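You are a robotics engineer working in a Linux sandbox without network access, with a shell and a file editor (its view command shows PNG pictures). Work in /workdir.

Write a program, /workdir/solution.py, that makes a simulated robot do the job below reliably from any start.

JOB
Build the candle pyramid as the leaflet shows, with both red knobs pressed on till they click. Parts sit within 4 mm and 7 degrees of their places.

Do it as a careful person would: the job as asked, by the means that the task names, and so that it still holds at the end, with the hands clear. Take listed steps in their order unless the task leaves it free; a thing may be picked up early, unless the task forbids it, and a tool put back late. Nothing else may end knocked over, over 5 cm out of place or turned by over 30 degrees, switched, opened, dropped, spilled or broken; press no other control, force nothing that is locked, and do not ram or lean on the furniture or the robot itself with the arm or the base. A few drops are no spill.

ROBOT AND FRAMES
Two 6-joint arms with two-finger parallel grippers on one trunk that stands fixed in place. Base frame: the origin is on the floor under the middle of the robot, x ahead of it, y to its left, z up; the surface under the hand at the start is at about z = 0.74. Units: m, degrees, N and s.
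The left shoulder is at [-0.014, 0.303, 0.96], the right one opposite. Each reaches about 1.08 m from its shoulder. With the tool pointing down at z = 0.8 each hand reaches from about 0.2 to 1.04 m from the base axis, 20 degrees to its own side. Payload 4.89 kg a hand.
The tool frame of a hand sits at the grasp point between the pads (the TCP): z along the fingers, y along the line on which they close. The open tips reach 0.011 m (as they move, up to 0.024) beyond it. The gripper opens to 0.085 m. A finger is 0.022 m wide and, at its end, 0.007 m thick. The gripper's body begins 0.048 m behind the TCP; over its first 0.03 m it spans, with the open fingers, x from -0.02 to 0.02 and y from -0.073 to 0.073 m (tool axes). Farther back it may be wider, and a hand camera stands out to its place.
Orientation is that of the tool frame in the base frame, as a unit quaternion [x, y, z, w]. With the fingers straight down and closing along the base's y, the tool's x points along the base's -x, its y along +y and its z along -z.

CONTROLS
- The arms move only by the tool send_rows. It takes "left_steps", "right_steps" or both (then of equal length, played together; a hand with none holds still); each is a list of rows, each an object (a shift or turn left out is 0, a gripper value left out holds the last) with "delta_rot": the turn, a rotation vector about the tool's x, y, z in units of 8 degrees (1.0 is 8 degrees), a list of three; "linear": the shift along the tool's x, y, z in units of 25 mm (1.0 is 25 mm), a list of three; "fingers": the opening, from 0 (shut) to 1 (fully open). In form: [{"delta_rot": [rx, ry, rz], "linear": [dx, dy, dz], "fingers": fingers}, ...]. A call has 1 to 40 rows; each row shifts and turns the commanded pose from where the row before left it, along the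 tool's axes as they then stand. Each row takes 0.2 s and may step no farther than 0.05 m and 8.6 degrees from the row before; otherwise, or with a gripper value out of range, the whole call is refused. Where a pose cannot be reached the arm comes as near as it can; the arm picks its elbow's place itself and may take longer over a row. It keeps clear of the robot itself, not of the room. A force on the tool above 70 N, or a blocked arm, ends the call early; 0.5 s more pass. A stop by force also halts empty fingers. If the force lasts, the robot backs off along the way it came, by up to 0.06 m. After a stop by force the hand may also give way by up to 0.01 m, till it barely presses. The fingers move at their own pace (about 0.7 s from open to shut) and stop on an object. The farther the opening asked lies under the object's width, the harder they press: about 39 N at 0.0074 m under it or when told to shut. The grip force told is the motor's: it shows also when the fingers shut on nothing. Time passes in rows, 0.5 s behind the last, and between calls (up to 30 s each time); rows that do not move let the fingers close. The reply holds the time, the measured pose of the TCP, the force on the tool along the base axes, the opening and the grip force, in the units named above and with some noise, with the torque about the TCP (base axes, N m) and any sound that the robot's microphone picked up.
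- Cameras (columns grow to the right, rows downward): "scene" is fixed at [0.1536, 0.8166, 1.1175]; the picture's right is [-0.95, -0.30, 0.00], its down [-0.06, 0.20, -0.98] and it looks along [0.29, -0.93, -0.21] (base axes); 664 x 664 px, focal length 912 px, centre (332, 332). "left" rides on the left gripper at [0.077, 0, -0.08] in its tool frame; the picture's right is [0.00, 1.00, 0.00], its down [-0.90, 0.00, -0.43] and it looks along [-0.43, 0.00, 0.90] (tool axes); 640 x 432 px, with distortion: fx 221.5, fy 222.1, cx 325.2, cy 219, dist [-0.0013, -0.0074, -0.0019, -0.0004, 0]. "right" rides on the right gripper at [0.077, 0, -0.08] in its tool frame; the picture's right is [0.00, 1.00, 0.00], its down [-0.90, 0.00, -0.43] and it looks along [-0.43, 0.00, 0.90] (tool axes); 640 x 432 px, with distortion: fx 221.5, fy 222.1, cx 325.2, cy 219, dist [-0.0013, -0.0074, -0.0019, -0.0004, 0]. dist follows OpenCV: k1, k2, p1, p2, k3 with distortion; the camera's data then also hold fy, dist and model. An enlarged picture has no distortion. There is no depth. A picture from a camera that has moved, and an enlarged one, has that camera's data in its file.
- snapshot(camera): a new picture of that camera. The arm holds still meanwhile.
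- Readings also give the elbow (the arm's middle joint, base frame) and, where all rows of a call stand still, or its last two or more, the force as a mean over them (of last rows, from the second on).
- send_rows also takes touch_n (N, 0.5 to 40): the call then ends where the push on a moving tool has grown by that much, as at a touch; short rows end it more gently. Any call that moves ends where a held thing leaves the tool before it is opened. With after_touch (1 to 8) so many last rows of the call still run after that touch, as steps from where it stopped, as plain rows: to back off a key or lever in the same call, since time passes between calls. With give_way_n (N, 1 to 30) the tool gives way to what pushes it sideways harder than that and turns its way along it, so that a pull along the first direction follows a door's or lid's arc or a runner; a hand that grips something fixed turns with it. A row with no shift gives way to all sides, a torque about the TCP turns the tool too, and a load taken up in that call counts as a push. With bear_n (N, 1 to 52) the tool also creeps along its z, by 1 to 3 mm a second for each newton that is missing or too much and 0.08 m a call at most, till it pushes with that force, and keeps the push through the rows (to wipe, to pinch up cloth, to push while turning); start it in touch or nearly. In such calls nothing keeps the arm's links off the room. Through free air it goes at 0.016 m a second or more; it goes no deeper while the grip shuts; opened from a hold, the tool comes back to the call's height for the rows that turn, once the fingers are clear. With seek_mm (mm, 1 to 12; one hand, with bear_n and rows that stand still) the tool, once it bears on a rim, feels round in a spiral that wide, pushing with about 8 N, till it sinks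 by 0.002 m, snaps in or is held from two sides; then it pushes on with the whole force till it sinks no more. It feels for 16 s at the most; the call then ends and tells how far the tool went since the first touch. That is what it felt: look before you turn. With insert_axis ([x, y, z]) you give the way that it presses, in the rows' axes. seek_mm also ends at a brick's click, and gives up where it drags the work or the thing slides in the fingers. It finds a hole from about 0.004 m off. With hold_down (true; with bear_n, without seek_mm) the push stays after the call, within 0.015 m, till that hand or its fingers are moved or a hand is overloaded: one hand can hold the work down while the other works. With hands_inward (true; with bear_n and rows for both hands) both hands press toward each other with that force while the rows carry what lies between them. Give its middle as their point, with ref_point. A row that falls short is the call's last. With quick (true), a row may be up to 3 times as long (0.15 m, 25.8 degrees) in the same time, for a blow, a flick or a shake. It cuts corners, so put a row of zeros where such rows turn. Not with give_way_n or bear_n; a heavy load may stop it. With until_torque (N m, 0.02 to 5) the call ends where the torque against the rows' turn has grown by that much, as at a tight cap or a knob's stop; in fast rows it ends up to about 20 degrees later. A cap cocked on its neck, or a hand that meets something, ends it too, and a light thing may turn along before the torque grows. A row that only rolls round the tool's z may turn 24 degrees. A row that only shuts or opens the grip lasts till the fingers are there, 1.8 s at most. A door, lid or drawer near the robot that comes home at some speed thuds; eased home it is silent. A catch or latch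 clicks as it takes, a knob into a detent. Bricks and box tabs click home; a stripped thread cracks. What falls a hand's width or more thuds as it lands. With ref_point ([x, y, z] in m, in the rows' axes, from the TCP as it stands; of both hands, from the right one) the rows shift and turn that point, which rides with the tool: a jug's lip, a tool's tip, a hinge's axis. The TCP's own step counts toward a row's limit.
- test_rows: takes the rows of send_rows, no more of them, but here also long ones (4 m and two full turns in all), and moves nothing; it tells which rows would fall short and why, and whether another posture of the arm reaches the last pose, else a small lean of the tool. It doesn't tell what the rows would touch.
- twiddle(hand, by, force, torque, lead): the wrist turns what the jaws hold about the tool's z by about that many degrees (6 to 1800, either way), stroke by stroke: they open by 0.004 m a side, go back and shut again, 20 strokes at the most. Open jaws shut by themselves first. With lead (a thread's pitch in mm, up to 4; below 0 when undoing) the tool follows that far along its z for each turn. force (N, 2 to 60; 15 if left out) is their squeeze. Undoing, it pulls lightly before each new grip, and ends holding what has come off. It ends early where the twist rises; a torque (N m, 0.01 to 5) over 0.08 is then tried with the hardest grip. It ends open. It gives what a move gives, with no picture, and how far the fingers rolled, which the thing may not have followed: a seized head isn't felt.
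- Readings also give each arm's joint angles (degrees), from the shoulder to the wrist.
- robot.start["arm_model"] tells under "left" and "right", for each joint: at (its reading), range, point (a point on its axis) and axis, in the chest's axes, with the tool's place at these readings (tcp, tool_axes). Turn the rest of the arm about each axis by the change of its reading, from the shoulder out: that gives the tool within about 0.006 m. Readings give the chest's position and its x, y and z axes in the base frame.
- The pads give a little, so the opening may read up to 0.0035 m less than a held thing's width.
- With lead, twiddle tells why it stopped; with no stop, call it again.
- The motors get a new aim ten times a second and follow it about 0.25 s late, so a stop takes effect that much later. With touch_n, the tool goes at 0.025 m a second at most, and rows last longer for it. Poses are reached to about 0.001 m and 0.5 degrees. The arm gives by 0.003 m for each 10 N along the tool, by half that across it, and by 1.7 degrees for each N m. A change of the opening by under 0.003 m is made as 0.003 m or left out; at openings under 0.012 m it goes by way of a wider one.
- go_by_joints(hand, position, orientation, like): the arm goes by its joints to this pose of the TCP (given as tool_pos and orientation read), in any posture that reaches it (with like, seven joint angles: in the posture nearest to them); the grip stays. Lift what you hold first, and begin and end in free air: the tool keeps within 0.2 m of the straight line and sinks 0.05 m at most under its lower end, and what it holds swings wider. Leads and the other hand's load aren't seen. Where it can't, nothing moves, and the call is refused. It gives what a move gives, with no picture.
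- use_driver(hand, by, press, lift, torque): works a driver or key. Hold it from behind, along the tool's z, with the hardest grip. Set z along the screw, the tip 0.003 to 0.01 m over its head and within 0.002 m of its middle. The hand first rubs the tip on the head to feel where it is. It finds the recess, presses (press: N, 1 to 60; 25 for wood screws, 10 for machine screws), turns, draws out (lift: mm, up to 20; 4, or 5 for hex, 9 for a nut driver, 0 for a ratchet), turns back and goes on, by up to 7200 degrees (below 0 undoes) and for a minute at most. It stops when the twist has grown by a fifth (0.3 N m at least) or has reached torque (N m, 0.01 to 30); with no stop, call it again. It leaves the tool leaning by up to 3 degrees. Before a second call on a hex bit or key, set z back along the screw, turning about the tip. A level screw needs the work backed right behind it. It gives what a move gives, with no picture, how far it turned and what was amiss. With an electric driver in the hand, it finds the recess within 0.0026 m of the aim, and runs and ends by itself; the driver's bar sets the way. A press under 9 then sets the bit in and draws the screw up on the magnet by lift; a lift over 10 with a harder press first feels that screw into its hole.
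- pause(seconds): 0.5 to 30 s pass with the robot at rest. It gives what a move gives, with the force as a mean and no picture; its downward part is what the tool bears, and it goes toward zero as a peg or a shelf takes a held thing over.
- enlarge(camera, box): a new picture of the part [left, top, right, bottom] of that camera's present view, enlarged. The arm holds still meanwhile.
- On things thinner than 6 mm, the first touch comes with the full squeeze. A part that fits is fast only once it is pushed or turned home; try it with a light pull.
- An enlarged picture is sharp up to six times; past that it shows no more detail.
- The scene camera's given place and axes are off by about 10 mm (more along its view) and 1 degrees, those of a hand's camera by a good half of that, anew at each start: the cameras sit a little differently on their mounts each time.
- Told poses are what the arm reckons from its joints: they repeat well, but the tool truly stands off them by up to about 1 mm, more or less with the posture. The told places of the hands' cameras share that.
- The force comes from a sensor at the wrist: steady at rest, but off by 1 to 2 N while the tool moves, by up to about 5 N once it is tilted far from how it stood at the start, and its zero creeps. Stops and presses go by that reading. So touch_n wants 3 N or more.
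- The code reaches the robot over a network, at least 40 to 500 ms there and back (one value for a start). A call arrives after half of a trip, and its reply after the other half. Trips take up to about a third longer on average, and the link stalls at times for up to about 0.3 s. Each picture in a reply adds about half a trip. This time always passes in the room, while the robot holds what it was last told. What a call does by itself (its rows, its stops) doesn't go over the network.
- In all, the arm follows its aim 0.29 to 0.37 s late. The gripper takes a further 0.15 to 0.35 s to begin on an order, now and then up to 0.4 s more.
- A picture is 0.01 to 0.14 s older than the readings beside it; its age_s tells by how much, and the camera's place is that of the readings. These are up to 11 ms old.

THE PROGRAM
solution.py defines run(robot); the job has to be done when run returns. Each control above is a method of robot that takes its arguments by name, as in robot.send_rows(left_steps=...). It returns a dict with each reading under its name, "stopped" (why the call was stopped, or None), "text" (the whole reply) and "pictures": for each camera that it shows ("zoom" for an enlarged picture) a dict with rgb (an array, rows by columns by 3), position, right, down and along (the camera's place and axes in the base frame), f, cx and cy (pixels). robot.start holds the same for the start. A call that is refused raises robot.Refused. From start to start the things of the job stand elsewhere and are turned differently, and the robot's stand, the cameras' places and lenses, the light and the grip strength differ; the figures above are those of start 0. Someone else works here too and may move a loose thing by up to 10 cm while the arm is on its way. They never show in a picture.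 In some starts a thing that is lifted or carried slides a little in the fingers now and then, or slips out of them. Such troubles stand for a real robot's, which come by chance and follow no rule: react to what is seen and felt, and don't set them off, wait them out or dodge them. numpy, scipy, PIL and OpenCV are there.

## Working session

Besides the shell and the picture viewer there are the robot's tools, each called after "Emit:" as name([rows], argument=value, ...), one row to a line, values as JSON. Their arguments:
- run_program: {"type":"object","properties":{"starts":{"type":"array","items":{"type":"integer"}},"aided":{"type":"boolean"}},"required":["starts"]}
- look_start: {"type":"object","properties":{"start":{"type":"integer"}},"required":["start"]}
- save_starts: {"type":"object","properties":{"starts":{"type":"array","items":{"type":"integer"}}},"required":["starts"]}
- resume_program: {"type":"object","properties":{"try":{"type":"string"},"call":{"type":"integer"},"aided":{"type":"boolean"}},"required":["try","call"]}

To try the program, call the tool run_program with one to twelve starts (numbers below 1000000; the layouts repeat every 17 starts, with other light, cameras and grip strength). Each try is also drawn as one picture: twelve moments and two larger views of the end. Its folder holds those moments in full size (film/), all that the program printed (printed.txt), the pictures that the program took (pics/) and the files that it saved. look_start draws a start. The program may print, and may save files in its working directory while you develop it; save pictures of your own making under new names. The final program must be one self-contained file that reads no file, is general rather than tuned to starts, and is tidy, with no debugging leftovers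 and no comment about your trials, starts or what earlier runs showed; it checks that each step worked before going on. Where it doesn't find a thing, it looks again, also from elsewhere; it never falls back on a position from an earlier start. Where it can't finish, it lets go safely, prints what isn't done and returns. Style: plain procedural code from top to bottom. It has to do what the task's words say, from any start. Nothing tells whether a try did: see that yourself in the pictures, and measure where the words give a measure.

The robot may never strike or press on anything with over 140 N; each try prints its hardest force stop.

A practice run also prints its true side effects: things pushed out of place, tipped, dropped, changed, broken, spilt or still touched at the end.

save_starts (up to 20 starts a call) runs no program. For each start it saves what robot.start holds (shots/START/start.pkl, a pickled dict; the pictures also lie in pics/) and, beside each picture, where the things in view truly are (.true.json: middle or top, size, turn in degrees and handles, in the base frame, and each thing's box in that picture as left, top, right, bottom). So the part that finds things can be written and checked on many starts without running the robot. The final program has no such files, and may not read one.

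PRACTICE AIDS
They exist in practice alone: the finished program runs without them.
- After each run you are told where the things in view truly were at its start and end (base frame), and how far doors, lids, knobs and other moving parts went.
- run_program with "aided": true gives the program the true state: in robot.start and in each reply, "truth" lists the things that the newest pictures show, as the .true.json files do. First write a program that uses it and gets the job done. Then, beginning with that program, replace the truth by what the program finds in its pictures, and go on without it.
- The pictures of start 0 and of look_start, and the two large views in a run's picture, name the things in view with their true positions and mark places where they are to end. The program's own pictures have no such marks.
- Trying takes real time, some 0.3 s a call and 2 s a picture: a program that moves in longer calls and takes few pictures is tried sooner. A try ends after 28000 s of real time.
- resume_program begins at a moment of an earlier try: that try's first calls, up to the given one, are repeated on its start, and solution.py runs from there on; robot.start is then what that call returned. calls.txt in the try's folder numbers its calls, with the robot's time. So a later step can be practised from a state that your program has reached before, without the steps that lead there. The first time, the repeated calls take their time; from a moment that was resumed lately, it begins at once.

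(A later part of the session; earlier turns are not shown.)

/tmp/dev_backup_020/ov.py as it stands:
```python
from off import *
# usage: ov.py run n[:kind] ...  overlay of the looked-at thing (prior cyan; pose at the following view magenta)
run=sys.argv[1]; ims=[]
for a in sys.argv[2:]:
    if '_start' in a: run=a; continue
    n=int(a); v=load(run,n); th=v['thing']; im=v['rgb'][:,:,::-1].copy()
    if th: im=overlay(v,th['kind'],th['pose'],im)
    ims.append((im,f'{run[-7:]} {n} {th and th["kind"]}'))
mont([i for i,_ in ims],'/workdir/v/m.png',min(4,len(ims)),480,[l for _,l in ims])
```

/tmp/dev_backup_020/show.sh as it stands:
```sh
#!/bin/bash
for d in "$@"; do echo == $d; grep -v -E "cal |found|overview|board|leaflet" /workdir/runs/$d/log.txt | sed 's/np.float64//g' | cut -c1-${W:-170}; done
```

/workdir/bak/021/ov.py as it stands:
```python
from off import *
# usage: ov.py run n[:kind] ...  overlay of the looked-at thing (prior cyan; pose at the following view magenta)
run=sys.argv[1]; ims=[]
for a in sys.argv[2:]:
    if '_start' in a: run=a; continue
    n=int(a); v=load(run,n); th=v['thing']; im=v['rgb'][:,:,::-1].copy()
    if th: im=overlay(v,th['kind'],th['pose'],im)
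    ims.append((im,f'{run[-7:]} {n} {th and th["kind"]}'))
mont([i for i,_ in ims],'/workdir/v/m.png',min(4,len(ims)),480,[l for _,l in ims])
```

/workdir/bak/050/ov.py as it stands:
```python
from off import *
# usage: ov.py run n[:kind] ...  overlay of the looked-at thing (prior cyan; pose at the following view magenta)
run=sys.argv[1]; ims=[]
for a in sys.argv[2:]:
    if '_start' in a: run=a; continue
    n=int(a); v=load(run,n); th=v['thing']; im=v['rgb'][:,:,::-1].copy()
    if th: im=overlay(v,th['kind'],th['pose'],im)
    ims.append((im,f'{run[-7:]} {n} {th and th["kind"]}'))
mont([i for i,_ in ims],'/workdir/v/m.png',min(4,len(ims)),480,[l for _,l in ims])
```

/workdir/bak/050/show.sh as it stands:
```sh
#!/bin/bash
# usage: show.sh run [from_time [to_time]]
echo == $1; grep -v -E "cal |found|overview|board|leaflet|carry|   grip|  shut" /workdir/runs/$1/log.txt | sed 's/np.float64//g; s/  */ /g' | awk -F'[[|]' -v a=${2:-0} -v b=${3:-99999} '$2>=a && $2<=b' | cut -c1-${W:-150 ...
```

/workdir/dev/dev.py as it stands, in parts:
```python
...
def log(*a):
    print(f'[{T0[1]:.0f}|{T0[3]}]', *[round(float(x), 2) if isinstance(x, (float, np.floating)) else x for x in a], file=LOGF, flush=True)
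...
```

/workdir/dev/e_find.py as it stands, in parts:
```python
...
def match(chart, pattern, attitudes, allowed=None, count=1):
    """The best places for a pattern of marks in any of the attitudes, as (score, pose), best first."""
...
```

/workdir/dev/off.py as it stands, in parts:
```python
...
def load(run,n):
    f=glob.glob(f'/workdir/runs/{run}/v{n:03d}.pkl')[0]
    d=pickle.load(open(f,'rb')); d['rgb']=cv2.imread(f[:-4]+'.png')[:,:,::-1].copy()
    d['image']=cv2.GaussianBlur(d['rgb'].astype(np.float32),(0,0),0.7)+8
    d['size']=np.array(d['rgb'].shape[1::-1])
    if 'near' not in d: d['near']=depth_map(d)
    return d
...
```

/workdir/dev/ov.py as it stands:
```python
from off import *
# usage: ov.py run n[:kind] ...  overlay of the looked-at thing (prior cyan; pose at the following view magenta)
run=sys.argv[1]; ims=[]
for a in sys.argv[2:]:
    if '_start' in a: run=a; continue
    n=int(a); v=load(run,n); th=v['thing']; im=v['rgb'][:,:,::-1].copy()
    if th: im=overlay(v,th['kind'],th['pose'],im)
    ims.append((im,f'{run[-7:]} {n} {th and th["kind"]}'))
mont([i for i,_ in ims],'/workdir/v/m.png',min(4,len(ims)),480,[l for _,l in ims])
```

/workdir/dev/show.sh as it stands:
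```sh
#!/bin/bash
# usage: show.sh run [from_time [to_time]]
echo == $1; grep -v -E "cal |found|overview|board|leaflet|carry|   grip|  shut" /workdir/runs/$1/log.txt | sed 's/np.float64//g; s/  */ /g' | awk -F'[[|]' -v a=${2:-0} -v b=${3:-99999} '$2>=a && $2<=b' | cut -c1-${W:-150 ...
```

```bash
cd /workdir/dev && W=190 ./show.sh ../runs/050_start308 900 1345 | grep -v review | head -60; sed -n '/^def find_base/,$p' e_find.py
```

```text
== ../runs/050_start308
[901|557] inspect pillar [91, 92] share 0.81 moved [-0.44 0.05 0.15] at [0.68 0.08 0.75] tilt 0.1
[901|557] seated pillar True 0.43 0.15 0.1 False
[924|568] spindle (0, 0, 19) left ('slant', (0.0), 'firm', (11.0), 'cost', (0.01)) 
[934|574] inspect spindle [96, 97] share 0.92 moved [ 0.08 0.04 -0.42] at [0.63 0.23 0.75] tilt 0.11
[934|574] spindle (0, 0, 19) left ('slant', (0.0), 'firm', (11.0), 'cost', (0.0)) 
[962|590] inspect turntable [98, 99] share 0.72 moved [-1.24 -0.57 -0.38] at [0.73 0.02 0.75] tilt 0.39
[977|598] lower [ 0.2 -0.33 0.46] [ 0.5 -1.1 0.7] True []
[988|606] inspect spindle [101, 102] share 0.92 moved [-0.68 -0.42 0.36] at [0.73 0.02 0.77] tilt 0.17
[988|606] seated spindle True 0.64 0.36 0.17 False
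[988|606] beam (0, 0, 100) right ('slant', (0.0), 'firm', (7.0), 'cost', (0.81)) 
[1004|615] inspect beam [103, 104] share 0.81 moved [-0.03 -0.04 -0.05] at [ 0.84 -0.25 0.76] tilt 0.37
[1004|615] beam (0, 0, 100) right ('slant', (0.0), 'firm', (7.0), 'cost', (0.39)) 
[1027|630] top pillar [105, 106] share 0.77 moved [-0.05 0.53 -0.62] tilt 0.1
[1034|636] top pillar [107, 108] share 0.69 moved [ 0.06 0.39 -0.2 ] tilt 0.05
[1040|642] top spindle [109, 110] share 0.92 moved [-0.42 0.49 0.25] tilt 0.05
[1051|649] lower [-0.14 0.38 -3.4 ] [0.1 0.5 0.7] False []
[1061|654] lower [-0.18 0.73 0.01] [-1.2 -0.3 6.7] False []
[1076|664] inspect beam [112, 113] share 0.77 moved [-0.38 0.64 -0.07] at [0.73 0.02 0.86] tilt 0.18
[1076|664] seated beam True 1.17 -0.18 0.19 False
[1076|664] knob (70, 0, 112) right ('slant', (0.0), 'firm', (8.0), 'cost', (0.25)) 
[1086|671] inspect knob [114, 115] share 0.74 moved [ 2.37 0.17 -0.64] at [ 0.93 -0.25 0.76] tilt 0.21
[1086|671] knob (70, 0, 112) right ('slant', (-7.5), 'firm', (7.6), 'cost', (0.32)) 
[1102|680] astray [-41.67 48.83 28.09] stopped in row 7 (right hand): the held thing left the tool; the commanded pose is now the measured one
[1102|680] lost stopped in row 7 (right hand): the held thing left the tool; the commanded pose is now the measured one 0.0 [ 0.82 -0.08 0.87] []
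[1102|680] TROUBLE the knob slipped out of the fingers
[1145|707] find base 0.37 0.45 [0.73 0.02 0.76] -48.48
[1160|716] ranked [0.73, 0.56, 0.58]
[1160|716] knob (70, 0, 112) right ('slant', (0.0), 'firm', (8.0), 'cost', (0.52)) 
[1205|724] inspect knob [126, 127] share 0.26 moved [ 1.81 -0.61 0.78] at [ 0.86 -0.13 0.76] tilt 0.12
[1212|730] near 0.91 [(0.48, 161), (0.46, 123), (0.45, 158), (0.39, 134), (0.39, 20)]
[1212|730] again knob [128, 129] share 0.48 moved [-0.17 -4.78 23.62] tilt 161.2
[1212|730] knob (70, 0, 112) right None 
[1212|730] TROUBLE the knob cannot be taken
[1286|758] find base 0.41 0.46 [0.73 0.02 0.76] -48.45
[1301|767] knob (70, 0, 112) right ('slant', (0.0), 'firm', (8.0), 'cost', (0.52)) 
[1334|775] inspect knob [141, 142] share 0.4 moved [4.26 1.01 3.43] at [ 0.87 -0.13 0.76] tilt 20.36
[1340|781] near 0.91 [(0.56, 156), (0.53, 155), (0.44, 87), (0.43, 32), (0.38, 104)]
[1340|781] again knob [143, 144] share 0.56 moved [-0.54 -4.58 23.32] tilt 156.13
[1340|781] knob (70, 0, 112) right None 
[1340|781] TROUBLE the knob cannot be taken
def find_base(views):
    """The base's pose as these views show it, or None."""
    chart = atlas(views, [0.6, 0], 0.6)
    rim = regular(8, 82, 0, 22.5)
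    rough = marks(rim + regular(4, 62, 0, 90), ORANGE, 1) + marks(regular(16, 118, -20), ORANGE, -1)
    score, pose = match(chart, rough, [frame(BASE * Z)])[0]
    if score < 0.25:
        return None
    cups = [(x + dx, y + dy, 1) for x, y in CUPS for dx, dy, _ in regular(4, 11, 0)]
    pattern = marks(cups, BRASS, 1) + marks([(0, 72, 0), (0, -72, 0), (82, 0, 0), (-82, 0, 0)], ORANGE, 0.3)
    score, pose = match(atlas(views, pose[:3, 3], 0.12), pattern, [frame(BASE * Z, turn(Z, a)) for a in range(0, 90, 3)])[0]
    off = heading(pose[:3, 0]) - heading(world.get('base', pose)[:3, 0])
    starts = [spun(pose, wrap(off, 90) - off)] if built('turntable') else [spun(pose, wrap(off + a, 180) - off) for a in (0, 90)]
    shifts = np.outer((0, -0.011, 0.011) if len(views) == 1 else 0, unit(pose[:3, 3] - views[0]['camera'][:3, 3]))
    fits = [[fit(dict(kind='base', pose=shifted(start, shift)), views, (3, 3, 3, 0.3, 0.3, 1.5)) for shift in shifts] for start in starts]
    pose, share = min(map(best_fit, fits), key=lambda result: brightness(views, result[0], POSTS, 0))
    log('  find base', score, share, pose[:3, 3], heading(pose[:3, 0]))
    return pose if share > 0.3 else None


def find_boards(views):
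    """Finds the two peg boards. They stand side by side along the wall, which tells where that is."""
    chart = atlas(views, world['base'][:3, 3], 0.55)
    for kind, (a, b) in PLATE.items():
        pattern = marks(lines(rectangle(a - 8, b - 8, 0), 6), PALE, 1) + marks(lines(rectangle(a + 10, b + 10, -10), 6), PALE, -1)
        score, pose = match(chart, pattern, [frame(BOARD * Z, turn(Z, a)) for a in range(0, 180, 3)])[0]
        pose, share = fit(dict(kind=kind, pose=pose), views, (3, 3, 0, 0, 0, 1.5))
        log(kind, score, share)
        if score > 0.3 and share > 0.4:
            world[kind] = pose
    if all(kind in world for kind in PLATE):
        a, b = (world[kind][:3, 3] for kind in PLATE)
        world['back'] = frame((a + b) / 2, turn(Z, heading(a + b) + wrap(heading(a - b) + 90 - heading(a + b), 180)))


def find_leaflet(views):
    """Finds the leaflet, which stands before the wall; its printed parts are left out of all later searches."""
    middle, up, across = world['base'][:3, 3], unit(LEAFLET[3] - LEAFLET[0]), np.linspace(-190, 190, 7)
    rim = [y * Y + 10 * up for y in across] + [y * Y + h * up for y in (-195, 195) for h in (50, 90, 130)]
    beside = [(-14, y, 0) for y in across] + [y * Y + h * up for y in (-228, 228) for h in (10, 50, 90)]
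    ahead = heading(world['back'][:3, 0] if 'back' in world else middle)
    attitudes = [frame(TABLE * Z, turn(Z, ahead + a)) for a in range(-45, 46, 3)]
    score, pose = match(atlas(views, middle, 0.55), marks(rim, WHITE, 1) + marks(beside, WHITE, -1), attitudes)[0]
    log('leaflet', score)
    if score > 0.5:
        world['leaflet'] = fit(dict(kind='leaflet', pose=pose), views, (4, 4, 0, 0, 1, 1.5))[0]
    for view in views:
        view.pop('colours', None)


def spine(*heights):
    return [z * Z for z in heights]


def rings(radius, *heights):
    return [point for z in heights for point in regular(4 if radius < 30 else 12, radius, z, 45)]


COUNT = {'turntable': 1, 'beam': 1, 'candle': 4, 'knob': 2, 'wheel': 1, 'spindle': 1, 'pillar': 2, 'tree': 1, 'snowman': 1}
SUNK = {'turntable': 10, 'candle': 11, 'pillar': 10, 'spindle': 11, 'tree': 7, 'snowman': 7}
FIGURES = ('tree', 'snowman')
PERIOD = {'turntable': 180, 'beam': 180, 'wheel': 36}
RESTS = {'tree': [(99, 15), (60, 20)], 'snowman': [(99, 15), (60, 20)], 'candle': [(90, 10)], 'pillar': [(90, 5)],
         'spindle': [(90, 3)], 'turntable': [(13, 45)], 'beam': [(0, 4)], 'knob': [(0, 360)], 'wheel': [(0, 360)]}
PATTERN = {
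    'turntable': marks(rings(42, 19), WHITE, 0.7) + marks(spine(25, 32), ORANGE, 0.3) + marks(rings(62, 19), WHITE, -0.7),
    'beam': marks([(x, y, 9) for x in (-80, -50, -20, 20, 50, 80) for y in (-7, 7)], GREEN, 1)
    + marks([(x, y, 6) for x in (-70, 0, 70) for y in (-22, 22)] + [(-95, 0, 6), (95, 0, 6)], GREEN, -1),
    'wheel': marks(rings(6, 20, 28, 36), ORANGE, 0.7) + marks(rings(60, 10), PALE, 0.3) + marks(rings(32, 15) + spine(70, 80, 90), ORANGE, -0.7),
    'candle': marks(rings(3, 16, 30, 42, 54), RED, 1) + marks(rings(16, 20, 45), RED, -0.7),
    'knob': marks(rings(7, 6, 14), RED, 1) + marks(rings(20, 9), RED, -0.5) + marks(spine(44, 52), RED, -0.7),
    'pillar': marks(rings(5, 20, 45, 65, 85, 105), ORANGE, 1) + marks(rings(19, 30, 70, 100), ORANGE, -1),
    'spindle': marks(spine(*range(16, 140, 12)), ORANGE, 1) + marks(rings(10, 30, 70, 110), ORANGE, -1),
    'tree': marks(rings(7, 17) + rings(4, 31) + spine(38, 44), GREEN, 0.75) + marks(spine(4, 8), ORANGE, 0.25)
    + marks(rings(21, 18) + rings(15, 44) + spine(-4, 2, 64), GREEN, -0.5),
    'snowman': marks(rings(6, 17) + spine(24, 37), WHITE, 0.6) + marks(spine(47, 50), BLACK, 0.25) + marks(spine(3, 5), ORANGE, 0.15)
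    + marks(rings(21, 18) + rings(17, 38) + spine(-4, 50, 62), WHITE, -0.7)}


def resting(kind, slant, ground):
    """A part's pose when its axis is so far off the vertical, its middle over the origin and its lowest point on the ground."""
    pose = frame(axes=turn(Y, slant)) @ frame(-middle_of(kind))
    return raised(pose, ground - carry(pose, SKIN[kind])[:, 2].min())


def attitudes_of(kind):
    """The ways in which a part usually stands or lies, each with the height of the ground."""
    found = [(frame((BOARD - SUNK[kind] * MM) * Z), BOARD)] if kind in SUNK else []
    for ground, (slant, step) in itertools.product((TABLE, BOARD), RESTS[kind]):
        pose = resting(kind, slant, ground)
        found += [(frame(axes=turn(Z, a)) @ pose, ground) for a in range(0, 360, step)]
    return found


def middle_of(kind):
    return SKIN[kind][:, 2].max() / 2 * Z


def sway(kind, slack):
    """The turn about its middle that moves a part's ends by one and a half times the slack (mm)."""
    return np.degrees(1.5 * slack * MM / np.linalg.norm(SKIN[kind] - middle_of(kind), axis=1).max())


def loose_part(kind, pose):
    """A record of a part; its floor is the height under which it is hidden in a hole."""
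    return dict(kind=kind, pose=pose, floor=(pose[2, 3] + SUNK[kind] * MM) * (tilt(pose) < 8) if kind in SUNK else 0)


def slabs():
    return [dict(kind=kind, pose=world[kind]) for kind in ('base', *PLATE) if kind in world]


def table_top(chart):
    """The cells of the chart that are on the table: the outline round all bare wood that adjoins the slabs."""
    wood = cv2.morphologyEx(np.uint8(level_slice(chart, TABLE)[BARE] > 150), cv2.MORPH_OPEN, disc(0.008))
    labels = cv2.connectedComponents(wood | covered(chart, slabs(), 0.025))[1]
    cells = np.argwhere(np.isin(labels, labels[covered(chart, slabs())]))
    top = cv2.dilate(cv2.fillConvexPoly(0 * wood, cv2.convexHull(np.int32(cells[:, ::-1])), 1), disc(0.01)) > 0
    spots = chart['corner'] + CELL * np.argwhere(top)
    top[top] = headroom(np.column_stack([spots, np.full(len(spots), TABLE)]), np.zeros(len(spots))) > 0
    return top


def round_cloth(chart, margin):
    """The cells of the chart on or near a patch of green that is too wide for a part."""
    green = np.uint8(level_slice(chart, TABLE + 0.008)[GREEN] > 130) & ~covered(chart, parts, 0.003)
    return cv2.dilate(cv2.morphologyEx(green, cv2.MORPH_OPEN, disc(0.018)), disc(margin))


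def find_loose(chart, kind, count):
    """Up to so many parts of a kind, at places that no known part takes up."""
    taken = [part for part in parts if not part.get('hand') and ('seat' not in part or kind in ('wheel', 'pillar', 'spindle'))]
    free, high = table_top(chart) & ~covered(chart, taken, 0.005), covered(chart, slabs())
    if kind in ('wheel', 'pillar', 'spindle'):
        free &= ~covered(chart, slabs()[:1])
    trust = free * 0.6 ** sum((covered(chart, [part]) for part in mistaken if part['kind'] == kind), round_cloth(chart, 0.04) * 0.8)
    masks = {TABLE: trust * ~high, BOARD: trust * cv2.dilate(np.uint8(high), disc(0.005))}
    attitudes, grounds = zip(*attitudes_of(kind))
    found = match(chart, PATTERN[kind], attitudes, [masks[ground] for ground in grounds], count + 2)
    log('  found', kind, [(round(score, 2), carry(pose, middle_of(kind)).round(3).tolist(), round(tilt(pose))) for score, pose in found])
    found = [(score, loose_part(kind, pose)) for score, pose in found if score > 0.22]
    if len(found) > count > 0 and found[count][0] > found[count - 1][0] - 0.15:
        found.sort(key=lambda result: -result[0] - refit(result[1], chart['views'], 3)[1])
        log('  ranked', [round(score, 2) for score, _ in found])
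    return [part for _, part in found[:count]]


def find_cloth(chart):
    """Points all through the room that a green cloth may take up."""
    region, points = round_cloth(chart, 0.025) & ~covered(chart, parts, 0.003), []
    for z in np.arange(TABLE + 0.004, 0.88, 0.008):
        layers = level_slice(chart, z).astype(int)
        cells = 2 * np.argwhere((region & (layers[GREEN] > 60) & (layers[GREEN] + layers[WHITE] > 170))[::2, ::2])
        points.append(np.column_stack([chart['corner'] + CELL * cells, np.full(len(cells), z)]))
    return np.vstack(points)


def refit(part, views, slack):
    """A part's pose from views of it, and the share of its outline found; it may be some slack (mm) off."""
    kind, lean, spin = part['kind'], sway(part['kind'], slack), 4 * (part['kind'] in PERIOD)

    def fitted(start):
        thing = dict(part, pose=start)
        free = fit(thing, views, (slack, slack, slack, lean, lean, spin), start @ frame(middle_of(kind)))
        level = fit(thing, views, (slack, slack, 0.7, 1, 1, spin)) if tilt(start) < 8 else free
        return level if level[1] > free[1] - 0.08 else free
    starts = [spun(part['pose'], a) for a in ((0, 9, 18, -9) if kind == 'wheel' else (0,))]
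    if kind == 'turntable' and not (built(*FIGURES) or in_hand()):
        pose = fitted(part['pose'])[0]
        starts = [min((spun(pose, a) for a in range(-90, 90, 2)), key=lambda p: brightness(views, p, NICHES, 19))]
    return best_fit(map(fitted, starts))


def find_near(part, views):
    """Searches close views for a part in any attitude; gives a new record of it and the share of its outline found."""
    kind, step = part['kind'], min(15, int(2 * sway(part['kind'], 4)))
    chart = atlas(views, carry(part['pose'], middle_of(kind)), np.linalg.norm(SKIN[kind] - middle_of(kind), axis=1).max() + 0.035)
    groups = [[pose for pose, _ in attitudes_of(kind) if (tilt(pose) < 1) == upright] for upright in (True, False)]
    for slant in range(0, 45 if kind in PERIOD else 181, step):
        poses = [resting(kind, slant, TABLE + height) for height in np.arange(0.002, 0.06, 0.008)]
        groups.append([frame(axes=turn(Z, a)) @ pose for pose in poses for a in range(0, 360, step)])
    found = [match(chart, PATTERN[kind], group)[0] for group in groups if group]
    poses = [pose for score, pose in found if score > max(0.15, 0.75 * max(result[0] for result in found))]
    if kind in ('candle', 'pillar'):
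        poses += [pose @ frame(2 * middle_of(kind), turn(X, 180)) for pose in poses if tilt(pose) > 45]
    fits = [refit(loose_part(kind, pose), views, 3) for pose in poses]
    log('   near', round(max(r[0] for r in found), 2), sorted([(round(float(s), 2), round(tilt(p))) for p, s in fits])[::-1][:5])
    pose, share = best_fit([(part['pose'], 0), *fits])
    return loose_part(kind, pose), share


def find_all(views):
    """Takes stock of the furnishings and of all parts that are not yet built in."""
    if 'leaflet' not in world:
        find_leaflet(views)
    find_boards(views)
    chart = atlas(views, world['base'][:3, 3], 0.55)
    for kind, count in COUNT.items():
        for part in find_loose(chart, kind, count - sum(part['kind'] == kind for part in parts)):
            if kind in FIGURES and refit(part, views, 3)[1] < 0.5:
                part = find_near(part, views)[0]
            elif tilt(part['pose']) < 8:
                part['pose'] = refit(part, views, 2.5)[0]
            parts.append(part)
    world['cloth'] = find_cloth(chart)
    bare = (level_slice(chart, TABLE)[BARE] > 100) & table_top(chart)
    bare = cv2.morphologyEx(np.uint8(bare | covered(chart, slabs() + parts, 0.02)), cv2.MORPH_CLOSE, disc(0.01))
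    world['table'] = chart['corner'] + 4 * CELL * np.argwhere(cv2.erode(bare, disc(0.045), borderValue=0)[::4, ::4])
```

```bash
cd /workdir/dev && python3 ov.py 050_start308 172 173 186 187 && ls ../runs/050_start308 | head -20
```

```text
calls.txt
film
film.png
log.txt
pics
printed.txt
solution.py
state118.pkl
state190.pkl
state245.pkl
state298.pkl
state352.pkl
state403.pkl
state455.pkl
state506.pkl
state557.pkl
state606.pkl
state664.pkl
state716.pkl
state76.pkl
```

View /workdir/v/m.png

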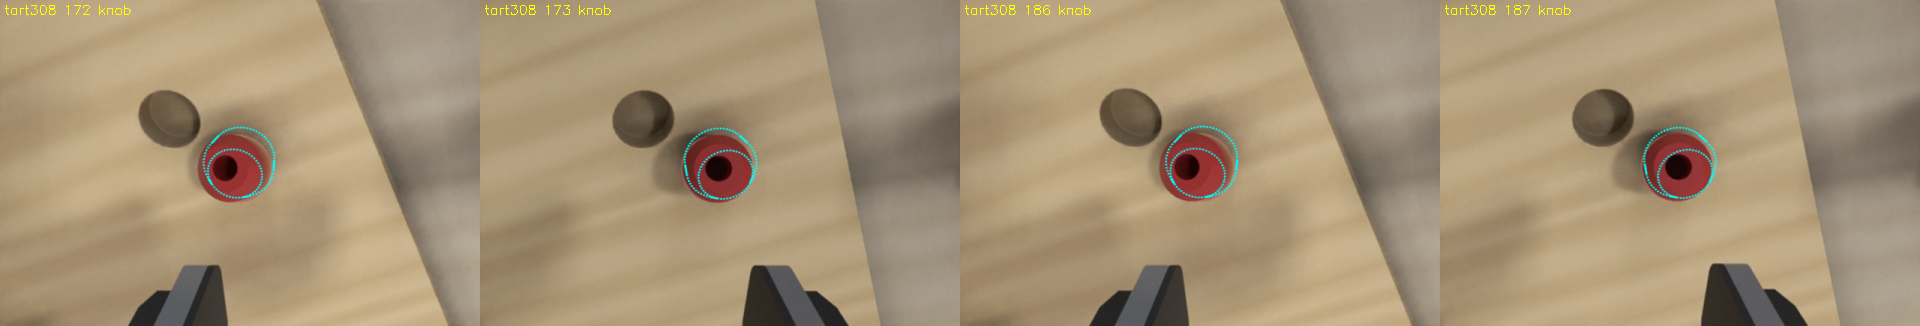

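```bash
cd /workdir/dev && cat dev.py resume.sh; cat /tmp/x.py; cat c_arm.py | sed -n '/^def held/,$p'
```

```text
import pickle, time, os, base64, traceback
np.set_printoptions(precision=2, suppress=True, linewidth=200)
T0 = [time.time(), 0.0, 0, 0]
LAST = [None]
twists = []
RESUME = None
LOGF = open('log.txt', 'w')
def heard(): return [l for l in LAST[0]['text'].split('\n') if 'heard' in l]
def log(*a):
    print(f'[{T0[1]:.0f}|{T0[3]}]', *[round(float(x), 2) if isinstance(x, (float, np.floating)) else x for x in a], file=LOGF, flush=True)
_look, _note, _run, _take_stock = look, note, run, take_stock
def note(reply):
    T0[1] = reply['time']; LAST[0] = reply; return _note(reply)
def look(robot, hand, points=None, thing=None, margin=0.012):
    v = _look(robot, hand, points, thing, margin); T0[2] += 1; v['n'] = T0[2]
    d = {k: x for k, x in v.items() if k != 'image'}
    d.update(world={k: x for k, x in world.items() if k not in ('cloth', 'table')}, parts=[dict(p) for p in parts], table=dict(table_colour), time=T0[1], thing=thing and dict(thing), mounts=dict(mount))
    cv2.imwrite(f'v{T0[2]:03d}.png', robot.last['pictures']['zoom']['rgb'][:, :, ::-1]); pickle.dump(d, open(f'v{T0[2]:03d}.pkl', 'wb'))
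    return v
STATE = ('command', 'reading', 'shoulder', 'lens', 'mount', 'table_colour', 'world', 'parts', 'failed', 'mistaken', 'offsets')
def checkpoint():
    pickle.dump(({k: globals()[k] for k in STATE}, T0), open(f'state{T0[3]}.pkl', 'wb'))
def take_stock(robot, attempt):
    if RESUME is None or attempt: return _take_stock(robot, attempt)
    S, t = pickle.loads(base64.b64decode(RESUME)); T0[1:] = t[1:]
    for k in S:
        if isinstance(S[k], dict): globals()[k].update(S[k])
        else: globals()[k][:] = S[k]
    for p in parts:
        if 'seat' in p: p['seat'] = next(s for s in SEATS if s[0] == p['seat'][0] and s[2][:2] == p['seat'][2][:2]); p.setdefault('clicked', False); p.setdefault('pressed', 0); p.setdefault('righted', 0)
    world['calibrated'] = list(HANDS)
_wake = wake
def wake(robot):
    if RESUME is None: _wake(robot)
class Counted:
    def __init__(s, r): s.r, s.start, s.Refused = r, r.start, r.Refused
    def __getattr__(s, name):
        def call(**k):
            s.last = getattr(s.r, name)(**k); T0[3] += 1; return s.last
        return call
def run(robot):
    try: _run(Counted(robot))
    except Exception: log('CRASH', traceback.format_exc()); raise
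    finally: log('real', time.time() - T0[0])
def truly(name='turnt', key='tilt'):
    t = [t for t in LAST[0].get('truth', []) if name in t['name']]
    return t[0].get(key) if t else ''
#!/bin/bash
# usage: resume.sh run call
cd /workdir/dev
python3 -c "
import base64;print('RESUME =',repr(base64.b64encode(open('/workdir/runs/$1/state$2.pkl','rb').read()).decode()))" > /tmp/resume.py
./build.sh /tmp/resume.py $3
PLAN = [('narrow', 20), ('wide', 20)]
def let_go(robot, part):
    hand = part.pop('hand'); rng = np.random.default_rng(3)
    home, foot, w = command[hand], part['pose'], reading[hand]['width']
    rel = inv(foot) @ reading[hand]['pose']; idle = 0
    def release(mode):
        if mode == 'narrow':
            a = set_fingers(robot, hand, w + 0.001); t = truly('tree')
            if t > 5: return f'POP narrow {a * 1000:.1f}'
        set_fingers(robot, hand, w + 0.012)
        return 'POP wide' if truly('tree') > 5 else 'snowman POP' if truly('snow') > 5 else ''
    r = release(PLAN[0][0]); log('first', r, w)
    for mode, n in PLAN:
        out = []
        for k in range(n):
            if r: break
            go(robot, hand, home, rest=1); set_fingers(robot, hand, 0)
            g = inv(foot) @ reading[hand]['pose']; idle = push(hand, 0)
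            go(robot, hand, raised(home, 0.002), step=0.001)
            e = np.r_[rng.uniform(-0.4, 0.4, 2) * MM, 0, np.radians(rng.uniform(-1.7, 1.7, 2)), np.radians(rng.uniform(-6, 6))]
            go(robot, hand, nudged(raised(foot, 0.002), e) @ g, step=0.001)
            go(robot, hand, nudged(raised(foot, rng.uniform(0.0002, 0.0009)), e) @ g, step=0.001, rest=1)
            z = ((reading[hand]['pose'] @ inv(g))[2, 3] - foot[2, 3]) / MM
            out.append(f"{z:.1f}/{truly('tree')}/{push(hand, idle):.0f}")
            r = release(mode)
        log(mode, len(out), r, ' '.join(out), truly('tree', 'centre'))
    raise SystemExit
def held(hand):
    return next((part for part in parts if part.get('hand') == hand), None)


def in_hand():
    return held('left') or held('right')


def built(*kinds):
    return [part for part in parts if 'seat' in part and part['kind'] in (kinds or [part['kind']])]


def move_base(pose):
    for part in built():
        part['pose'] = pose @ inv(world['base']) @ part['pose']
    world['base'] = pose


def forget(part):
    parts[:] = [kept for kept in parts if kept is not part]


def note(reply):
    sounds.extend(line for line in reply['text'].splitlines() if line.startswith('heard'))
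    if any('thud' in line for line in reply['text'].splitlines() if line.startswith('heard')):
        world['thud'] = True
    for hand in HANDS:
        axes = Rotation.from_quat(reply[hand + '_orientation']).as_matrix()
        reading[hand] = dict(pose=frame(reply[hand + '_tool_pos'], axes), width=reply[hand + '_gripper_width'],
                             squeeze=reply[hand + '_gripper_force'], force=np.array(reply[hand + '_contact_force']))
        if held(hand):
            held(hand)['pose'] = reading[hand]['pose'] @ held(hand)['grip']
    return reply


def within_reach(hand, pose):
    """The pose, drawn toward the shoulder as far as the arm needs."""
    excess = posture(hand, pose)[1] - 0.811
    return shifted(pose, 1.2 * excess * unit((shoulder[hand] - pose[:3, 3]) * [1, 1, 0])) if excess > 0 else pose


def off_wall(hand, pose):
    """The pose, drawn back from the wall and its shelf as far as the arm needs."""
    pose = within_reach(hand, pose)
    balls = np.vstack([np.column_stack([carry(pose, BULK[:, :3]), BULK[:, 3]]), posture(hand, pose)[2]])
    lack = -headroom(balls[:, :3], balls[:, 3]).min()
    return within_reach(hand, shifted(pose, -lack * world['back'][:3, 0])) if lack > 0 else pose


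def route(hand, start, goal, step=0.04):
    """Poses from start to goal, on an arc round the shoulder and with the wrist's joints turning evenly."""
    def coordinates(pose):
        out = pose[:3, 3] - shoulder[hand]
        return np.r_[np.hypot(out[0], out[1]), heading(out), out[2], posture(hand, pose)[0]]
    a, b = coordinates(start), coordinates(goal)
    n = int(np.linalg.norm((goal - start)[:3, 3]) / step) + 1
    while True:
        poses = [frame(shoulder[hand] + c[0] * toward(c[1]) + c[2] * Z, posture_axes(hand, c[3:])) for c in np.linspace(a, b, n + 1)[1:]]
        poses = [within_reach(hand, pose) for pose in poses]
        excess = max(max(np.arccos(min(1, ((p * q)[:3, :3].sum() - 1) / 2)) / np.radians(8.4), np.linalg.norm((p - q)[:3, 3]) / 0.048)
                     for p, q in zip([within_reach(hand, start)] + poses, poses))
        if excess < 1:
            return poses
        n = max(n + 1, int(n * excess))


def rows_for(hand, poses):
    steps = [inv(last) @ pose for last, pose in zip([command[hand], *poses], poses)]
    return [{'linear': (step[:3, 3] / 0.025).tolist(),
             'delta_rot': (Rotation.from_matrix(step[:3, :3]).as_rotvec(degrees=True) / 8).tolist()} for step in steps]


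def test(robot, hand, poses):
    """What the robot says to taking the arm through these poses."""
    stride = len(poses) // 40 + 1
    reply = robot.test_rows(**{hand + '_steps': rows_for(hand, poses[::-stride][::-1])})
    if 'fall short' in reply['text']: log('   test', reply['text'], poses[-1][:3, 3], posture(hand, poses[-1])[:2])
    return reply['text']


def send(robot, hand, poses, width=None, rest=0, **options):
    """Runs the tool through the poses, then through so many rows of rest; tells whether a touch ended it."""
    poses = (poses or [command[hand]]) + (poses or [command[hand]])[-1:] * rest
    for first in range(0, len(poses), 40):
        rows = rows_for(hand, poses[first:first + 40])
        if width is not None and not first:
            rows[0]['fingers'] = min(1.0, width / 0.085)
        reply = note(robot.send_rows(**{hand + '_steps': rows}, **options))
        goal, part = poses[first + len(rows) - 1], held(hand)
        astray = 'short' in reply['text'] or not options and np.linalg.norm((goal - reading[hand]['pose'])[:3, 3]) > 0.01
        command[hand] = reading[hand]['pose'] if reply['stopped'] or astray else goal
        if astray: log('   astray', (goal - reading[hand]['pose'])[:3, 3] / MM, reply['stopped'])
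        if part and (reading[hand]['width'] < 0.003 or 'left the tool' in reply['text']):
            log('   lost', reply['stopped'], reading[hand]['width'], part['pose'][:3, 3], sounds)
            forget(part)
            raise Trouble(f"the {part['kind']} slipped out of the fingers")
        if reply['stopped'] and options:
            return True
        if reply['stopped'] or astray:
            raise Trouble(f"the {hand} arm did not get there: {reply['stopped']}")
    return False


def go(robot, hand, goal, step=0.04, **options):
    return send(robot, hand, route(hand, command[hand], goal, step), **options)


def settle(robot, hand, goal):
    """Brings the tool to a pose near by, till the readings agree with it."""
    go(robot, hand, goal, step=0.02, rest=2)
    for _ in range(2):
        if apart(goal, reading[hand]['pose']) < 0.5 * MM:
            break
        command[hand] = shifted(goal, 0.75 * (reading[hand]['pose'] - goal)[:3, 3])
        go(robot, hand, goal, rest=2)


def set_fingers(robot, hand, width):
    send(robot, hand, [], width=width, rest=1)
    return reading[hand]['width']
```

```bash
cd /workdir/dev && for s in 306 307 308 309 311 312; do echo == $s; grep -E "^\S+ +(tree|snowman) \(|dip|seated (tree|snow)|TROUBLE" ../runs/050_start$s/log.txt | cut -c1-130 | head -14; done; grep -h "cycle" ../runs/051_start311/log.txt | cut -c1-200 | head -12
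```

```text
== 306
[174|113] snowman (0, 33, 12) right ('slant', np.float64(-90.0), 'firm', np.float64(8.0), 'cost', np.float64(0.74)) relay
[183|120] snowman (0, 33, 12) right ('slant', np.float64(-90.0), 'firm', np.float64(8.0), 'cost', np.float64(0.74)) relay
[210|138] snowman (0, 33, 12) right ('slant', np.float64(-45.0), 'firm', np.float64(5.0), 'cost', np.float64(2.85)) 
[217|145] snowman (0, 33, 12) right ('slant', np.float64(-45.0), 'firm', np.float64(5.5), 'cost', np.float64(2.41)) 
[263|179]   dip [ 1.06 -0.08  0.25] 9.1:-0.2: 8.1:-1.1: 7.7:-0.6: 6.8:-0.6: 6.3:-0.4: 5.2:-1.3: 4.9:-0.5: 4.0:-0.7: 3.1:-0.4: 2.1:
[270|187]   seated snowman True 0.4 0.28 0.29 False
[270|187] tree (0, -33, 12) right ('slant', np.float64(97.5), 'firm', np.float64(8.3), 'cost', np.float64(0.74)) relay
[280|194] tree (0, -33, 12) right ('slant', np.float64(97.5), 'firm', np.float64(8.3), 'cost', np.float64(0.58)) relay
[311|211] tree (0, -33, 12) right ('slant', np.float64(60.0), 'firm', np.float64(5.2), 'cost', np.float64(2.97)) 
[318|218] tree (0, -33, 12) right ('slant', np.float64(60.0), 'firm', np.float64(5.1), 'cost', np.float64(2.87)) 
[364|249]   dip [-1.    0.59 -0.12] 8.9:0.3: 7.9:-0.4: 7.7:-0.9: 6.7:0.5: 6.0:0.3: 5.9:0.0: 5.1:-0.2: 3.8:0.2: 2.9:0.1: 2.2:0.1: 1
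[375|263]   seated tree True 1.31 -0.21 0.79 False
[390|275]   seated snowman True 5.42 3.45 13.79 False
[411|286]   dip [-0.65  0.01  0.63] 1.6:0.4: 0.7:-0.3: 0.6:2.3:
== 307
[155|112] snowman (0, 33, 12) left ('slant', np.float64(0.0), 'firm', np.float64(11.0), 'cost', np.float64(0.53)) 
[170|125] snowman (0, 33, 12) left ('slant', np.float64(0.0), 'firm', np.float64(11.0), 'cost', np.float64(0.53)) 
[213|155]   dip [-0.21  0.18 -0.37] 7.5:0.5: 7.6:-0.1: 6.7:-0.1: 5.5:0.4: 5.5:-0.5: 5.2:-0.2: 4.5:-0.1: 3.5:0.1: 2.0:0.0: 0.9:-0.4
[226|169]   seated snowman True 0.43 0.42 0.48 False
[226|169] tree (0, -33, 12) left ('slant', np.float64(-7.5), 'firm', np.float64(9.9), 'cost', np.float64(0.55)) 
[237|176] tree (0, -33, 12) left ('slant', np.float64(-7.5), 'firm', np.float64(9.6), 'cost', np.float64(0.53)) 
[283|211]   dip [-0.32 -0.1   1.88] 9.8:0.3: 8.6:0.3: 7.5:-0.4: 7.0:0.0: 7.2:-0.4: 6.1:0.5: 6.0:1.8: 4.8:0.9: 4.1:0.2: 2.7:0.7: 1.
[298|221]   dip [-0.76 -0.22 10.7 ] 9.4:1.0: 11.3:9.0: 8.8:0.5: 11.2:7.1: 8.8:3.8: 10.7:8.9:
[315|233]   dip [-0.42  0.78  9.03] 9.3:2.0: 9.7:3.5: 8.4:0.8: 9.3:4.1: 8.4:1.6: 9.0:3.7:
[331|244]   dip [0.33 1.04 8.21] 8.4:0.9: 8.3:2.9: 8.4:0.6: 8.4:3.4: 8.0:3.0: 8.2:3.5:
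[348|256]   dip [0.93 0.6  8.  ] 9.6:-0.8: 8.8:2.0: 8.1:-1.5: 8.3:2.2: 7.9:1.3: 8.1:5.0: 8.0:3.2:
[364|267]   dip [-0.01  0.29  8.5 ] 9.4:1.4: 8.8:2.6: 8.9:2.2: 8.6:2.2: 8.5:1.4: 8.5:2.3:
[379|278]   dip [-1.78 -0.06  8.42] 9.4:-0.2: 9.2:2.2: 8.5:-0.3: 8.7:3.9: 8.2:1.9: 8.4:4.0:
[391|291] TROUBLE the tree cannot be made out in the fingers
== 308
[207|118] snowman (0, 33, 12) right ('slant', np.float64(-45.0), 'firm', np.float64(7.2), 'cost', np.float64(1.59)) 
[218|125] snowman (0, 33, 12) right ('slant', np.float64(-37.5), 'firm', np.float64(6.4), 'cost', np.float64(1.09)) 
[270|156]   dip [-0.21  0.22  4.94] 9.0:-0.1: 7.7:-0.4: 8.1:-0.4: 7.3:-0.1: 6.4:-0.2: 5.3:-0.5: 5.1:-0.5: 5.1:2.4: 4.9:2.6: 4.8:2.
[306|176]   dip [ 0.09 -0.69 -0.23] 8.8:0.3: 8.6:0.3: 8.2:0.1: 7.0:0.2: 6.8:1.0: 6.5:1.7: 5.5:4.6: 5.7:1.0: 5.1:2.4: 5.3:1.3: 4.6:
[321|190]   seated snowman True 1.02 -0.15 0.21 False
[321|190] tree (0, -33, 12) right ('slant', np.float64(60.0), 'firm', np.float64(5.7), 'cost', np.float64(2.56)) 
[334|197] tree (0, -33, 12) right ('slant', np.float64(67.5), 'firm', np.float64(5.7), 'cost', np.float64(2.78)) 
[390|231]   dip [0.12 0.02 0.49] 8.7:0.2: 8.1:0.2: 7.5:0.0: 6.9:0.1: 6.8:0.2: 6.0:0.1: 5.6:0.4: 4.3:0.3: 4.3:0.6: 3.2:0.4: 2.5:0.0
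[399|239]   seated tree True 0.43 0.17 0.57 False
[409|245]   seated snowman True 0.79 -0.14 0.1 False
[1102|680] TROUBLE the knob slipped out of the fingers
[1212|730] TROUBLE the knob cannot be taken
[1340|781] TROUBLE the knob cannot be taken
[1464|828] TROUBLE the knob cannot be taken
== 309
[164|113] snowman (0, 33, 12) right ('slant', np.float64(0.0), 'firm', np.float64(11.0), 'cost', np.float64(0.46)) 
[176|120] snowman (0, 33, 12) right ('slant', np.float64(0.0), 'firm', np.float64(11.0), 'cost', np.float64(0.39)) 
[223|154]   dip [ 0.5  -0.22  0.06] 9.2:0.1: 8.1:0.0: 7.0:-0.1: 7.0:-0.4: 5.8:-0.8: 5.8:0.5: 4.5:-0.3: 3.5:-0.7: 2.5:0.0: 1.6:-0.2
[236|168]   seated snowman True 0.52 -0.15 0.04 False
[236|168] tree (0, -33, 12) right ('slant', np.float64(60.0), 'firm', np.float64(5.7), 'cost', np.float64(2.6)) 
[248|175] tree (0, -33, 12) right ('slant', np.float64(67.5), 'firm', np.float64(6.2), 'cost', np.float64(2.55)) 
[296|210]   dip [-0.36 -0.35  0.38] 9.3:0.4: 8.3:-0.1: 7.8:-0.5: 7.0:-0.6: 5.9:-0.2: 5.8:-0.1: 4.9:-0.3: 3.6:-0.5: 2.3:0.0: 1.7:-1
[302|218]   seated tree True 0.46 -0.04 0.27 False
[310|224]   seated snowman True 0.64 0.24 0.05 False
== 311
[190|103] TROUBLE the turntable slipped out of the fingers
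[325|171] snowman (0, 33, 12) left ('slant', np.float64(-52.5), 'firm', np.float64(5.8), 'cost', np.float64(2.52)) 
[337|178] snowman (0, 33, 12) left ('slant', np.float64(-52.5), 'firm', np.float64(5.5), 'cost', np.float64(2.51)) 
[393|211]   dip [-0.11  1.39  0.13] 9.0:0.1: 8.5:-0.9: 7.4:0.3: 6.7:-0.9: 6.3:-0.5: 6.1:0.5: 5.0:-1.0: 4.5:-0.6: 3.6:-0.5: 2.6:-0.
[409|225]   seated snowman True 1.18 0.46 0.33 False
[409|225] tree (0, -33, 12) left ('slant', np.float64(52.5), 'firm', np.float64(5.3), 'cost', np.float64(2.71)) 
[422|232] tree (0, -33, 12) left ('slant', np.float64(52.5), 'firm', np.float64(5.5), 'cost', np.float64(2.44)) 
[474|263]   dip [0.18 0.29 0.45] 9.0:-1.5: 8.5:-1.0: 6.9:-0.8: 6.5:-0.8: 5.7:-0.3: 5.3:-0.4: 4.6:-0.3: 3.6:-1.4: 2.2:-0.9: 1.0:-0.
[490|277]   seated tree True 42.51 -17.45 164.62 False
[490|277] TROUBLE the tree is not in its seat
[558|316] tree (0, -33, 12) left ('slant', np.float64(-60.0), 'firm', np.float64(6.1), 'cost', np.float64(2.98)) 
[595|322] tree (0, -33, 12) left ('slant', np.float64(-60.0), 'firm', np.float64(6.1), 'cost', np.float64(2.78)) 
[651|355]   dip [ 0.71 -0.68  0.21] 9.0:-1.0: 7.8:-1.0: 7.0:-0.9: 6.4:-0.7: 5.7:-0.4: 5.6:-0.9: 4.6:-0.2: 3.7:-1.1: 2.5:-1.3: 1.5:
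[661|363]   seated tree True 0.96 0.27 0.12 False
== 312
[196|111] snowman (0, 33, 12) right ('slant', np.float64(-52.5), 'firm', np.float64(5.3), 'cost', np.float64(3.18)) 
[213|119] snowman (0, 33, 12) right ('slant', np.float64(-45.0), 'firm', np.float64(5.9), 'cost', np.float64(2.39)) 
[264|150]   dip [0.91 0.19 0.18] 9.2:-0.5: 8.4:-0.5: 7.0:-0.1: 6.5:-0.9: 5.9:-0.7: 5.4:-0.3: 5.2:-0.8: 4.7:-0.9: 2.9:-0.5: 1.7:-0.
[272|158]   seated snowman True 0.3 0.42 0.31 False
[272|158] tree (0, -33, 12) right ('slant', np.float64(-37.5), 'firm', np.float64(5.7), 'cost', np.float64(2.72)) 
[284|165] tree (0, -33, 12) right ('slant', np.float64(-37.5), 'firm', np.float64(5.5), 'cost', np.float64(2.62)) 
[339|199]   dip [-0.54  0.51  0.37] 9.4:0.3: 7.8:-0.3: 7.5:-0.3: 7.0:-0.3: 5.9:-0.3: 5.7:-0.3: 4.2:-0.3: 3.4:0.3: 2.7:0.4: 1.6:-0.
[348|207]   seated tree True 1.14 0.31 0.08 False
[355|213]   seated snowman True 1.2 0.2 0.53 False
```

```bash
cd /workdir/dev && W=230 ./show.sh ../runs/050_start306 318 640 | cut -c1-230 | grep -v "^\S* *grip [0-9]* 0\|carry\|review" | head -40; cat ../runs/051_start311/log.txt | tail -4 | cut -c1-250; python3 - <<'E'
import json,glob
f=sorted(glob.glob('/workdir/shots/1/pics/*.true.json'))[0]
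for t in json.load(open(f)) if isinstance(json.load(open(f)),list) else json.load(open(f))['things']:
    if 'tree' in t['name'] or 'turnt' in t['name'] or 'snow' in t['name']: print(t)
E
```

```text
== ../runs/050_start306
[318|218] inspect tree [44, 45] share 0.67 moved [-0.38 0.93 -0.17] at [ 0.61 -0.44 0.76] tilt 98.49
[318|218] tree (0, -33, 12) right ('slant', (60.0), 'firm', (5.1), 'cost', (2.87)) 
[341|232] inspect turntable [46, 47] share 0.71 moved [-0.62 0.29 -0.39] at [ 0.52 -0.31 0.75] tilt 0.3
[364|249] dip [-1. 0.59 -0.12] 8.9:0.3: 7.9:-0.4: 7.7:-0.9: 6.7:0.5: 6.0:0.3: 5.9:0.0: 5.1:-0.2: 3.8:0.2: 2.9:0.1: 2.2:0.1: 1.0:-0.2: -0.1:0.4:
[371|257] inspect tree [49, 50] share 0.5 moved [-1.48 0.37 0.23] at [ 0.49 -0.29 0.76] tilt 0.47
[375|263] near 0.23 [(0.32, 31), (0.3, 28), (0.27, 140), (0.22, 123), (0.22, 87)]
[375|263] again tree [51, 52] share 0.66 moved [-0.98 0.22 -0.2 ] tilt 0.79
[375|263] seated tree True 1.31 -0.21 0.79 False
[386|269] inspect snowman [53, 54] share 0.16 moved [ 4.08 -0.79 0.44] at [ 0.54 -0.34 0.76] tilt 1.27
[390|275] near 0.54 [(0.31, 8), (0.21, 148), (0.21, 34), (0.2, 1), (0.19, 113)]
[390|275] again snowman [55, 56] share 0.59 moved [-0.54 1.13 4.22] tilt 13.78
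[390|275] seated snowman True 5.42 3.45 13.79 False
[411|286] dip [-0.65 0.01 0.63] 1.6:0.4: 0.7:-0.3: 0.6:2.3:
[420|294] inspect snowman [58, 59] share 0.55 moved [-0.87 -0.44 0.6 ] at [ 0.54 -0.34 0.76] tilt 0.32
[420|294] seated snowman True 1.11 0.6 0.32 False
[420|294] candle (51, 51, -11) right ('slant', (0.0), 'firm', (11.0), 'cost', (0.04)) 
[430|301] inspect candle [60, 61] share 0.85 moved [-0.16 0.45 -0.51] at [ 0.44 -0.04 0.75] tilt 0.12
[430|301] candle (51, 51, -11) right ('slant', (0.0), 'firm', (11.0), 'cost', (0.01)) 
[452|316] base [62, 63] share 0.85 moved [-0.69 1.05 0.12] -0.05 0.07
[479|336] twist [ 0.32 0.21 -0.78] 14:0 13:0 13:0 11:0 10:0 9:0 8:3 7:2 6:2 5:3 4:1 2:3 1:3 0:2 -1:6 [np.int64(12), np.int64(-12)]
[488|345] inspect candle [65, 66] share 0.7 moved [ 0.23 -0.06 -0.43] at [ 0.51 -0.39 0.75] tilt 0.26
[488|345] seated candle True 0.26 -0.43 0.26 False
[488|345] candle (-51, 51, -11) right ('slant', (0.0), 'firm', (11.0), 'cost', (0.01)) 
[498|352] inspect candle [67, 68] share 0.65 moved [ 0.96 0.14 -0.2 ] at [ 0.44 -0.11 0.75] tilt 0.04
[498|352] candle (-51, 51, -11) right ('slant', (0.0), 'firm', (11.0), 'cost', (0.01)) 
[518|368] base [69, 70] share 0.84 moved [-0.34 -0.06 0.1 ] 0.08 0.07
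[546|388] twist [ 0.22 0.41 -0.46] 14:0 13:0 12:0 11:0 10:0 9:3 8:3 7:2 6:3 5:4 3:2 2:3 1:3 0:2 0:6 [np.int64(12), np.int64(-12)]
[555|397] inspect candle [72, 73] share 0.85 moved [ 0.19 0.14 -1.13] at [ 0.59 -0.32 0.75] tilt 0.53
[555|397] seated candle True 0.55 -1.13 0.53 False
[555|397] candle (-51, -51, -11) right ('slant', (0.0), 'firm', (11.0), 'cost', (0.08)) 
[566|404] inspect candle [74, 75] share 0.76 moved [-0.4 0.67 0.47] at [ 0.5 -0.04 0.75] tilt 0.44
[566|404] candle (-51, -51, -11) right ('slant', (0.0), 'firm', (11.0), 'cost', (0.07)) 
[585|418] base [76, 77] share 0.84 moved [-0.07 0.31 -0.12] -0.21 0.05
[616|440] twist [ 0.23 -0.39 -1.82] 14:0 13:0 12:0 10:0 9:1 8:0 7:2 6:2 5:2 4:2 3:3 1:2 0:3 -1:3 -2:3 -2:6 [np.int64(12), np.int64(-12)]
[627|450] inspect candle [79, 80] share 0.66 moved [-0.67 -0.03 -0.7 ] at [ 0.52 -0.24 0.75] tilt 0.38
[627|450] seated candle True 0.45 -0.7 0.38 False
[627|450] candle (51, -51, -11) right ('slant', (0.0), 'firm', (11.0), 'cost', (0.02)) 
[635|457] inspect candle [81, 82] share 0.79 moved [-0.57 -1.86 0.73] at [ 0.5 -0.11 0.75] tilt 0.3
[635|457] candle (51, -51, -11) right ('slant', (0.0), 'firm', (11.0), 'cost', (0.02)) 
[477|265] first  0.03
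[582|327] narrow 9 POP narrow 27.4 0.5/1/3 0.3/1/0 0.8/2/1 0.8/2/3 1.3/1/1 0.4/2/1 0.1/1/-1 0.2/1/2 0.1/2/1 [0.503, 0.25, 0.752]
[582|327] wide 0 POP narrow 27.4  [0.503, 0.25, 0.752]
[582|327] real 482.47
{'name': 'wooden tree', 'centre': [0.388, 0.169, 0.778], 'size': [0.026, 0.026, 0.055], 'yaw': -45.0, 'tilt': 0, 'foot_top_z': [0.751, 0.806], 'box': [107, -29, 149, 6]}
{'name': 'wooden snowman', 'centre': [0.437, 0.119, 0.777], 'size': [0.025, 0.025, 0.053], 'yaw': -45.0, 'tilt': 0, 'foot_top_z': [0.751, 0.804], 'box': [80, 21, 124, 50]}
{'name': 'white turntable', 'centre': [0.772, -0.127, 0.767], 'size': [0.1, 0.1, 0.039], 'yaw': -48.0, 'tilt': 0, 'foot_top_z': [0.748, 0.787], 'box': [35, 222, 91, 266]}
```

```bash
cd /workdir/runs && python3 - <<'E'
import re,glob,collections
stat=collections.defaultdict(list)
for f in sorted(glob.glob('*/log.txt')):
    L=open(f).read().split('\n'); cur=None; on=set(); slant=None
    for l in L:
        m=re.match(r'\[\S+\] (tree|snowman) \(0, (-?33)',l)
        if m:
            cur=m.group(1); seat=m.group(2); s=re.search(r"slant', (?:np.float64\()?(-?[\d.]+)",l); slant=s and abs(float(s.group(1)))
        m=re.match(r'\[\S+\]\s+seated (tree|snowman) (\w+) (\S+) (\S+) (\S+)',l)
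        if m and cur==m.group(1):
            try: bad=m.group(2)!='True' or float(m.group(5))>5
            except: bad=None
            stat[cur,seat].append(f"{f[:3]}{'*' if bad else ''}{'v' if (slant or 0)<20 else ''}"); cur=None
for k,v in stat.items(): print(k,len(v),sum('*' in x for x in v),' '.join(v))
E
```

```text
('snowman', '33') 17 0 021v 021 021v 021 027v 027v 027 027 036 036 036 050 050v 050 050v 050 050
('tree', '-33') 14 1 021v 021v 027 027 036 036 036 050 050 050 050 050* 050 050
('tree', '33') 10 4 021* 021 021 027 027 036* 036* 036v 050* 050
('snowman', '-33') 5 0 021v 021 027 027 036
```

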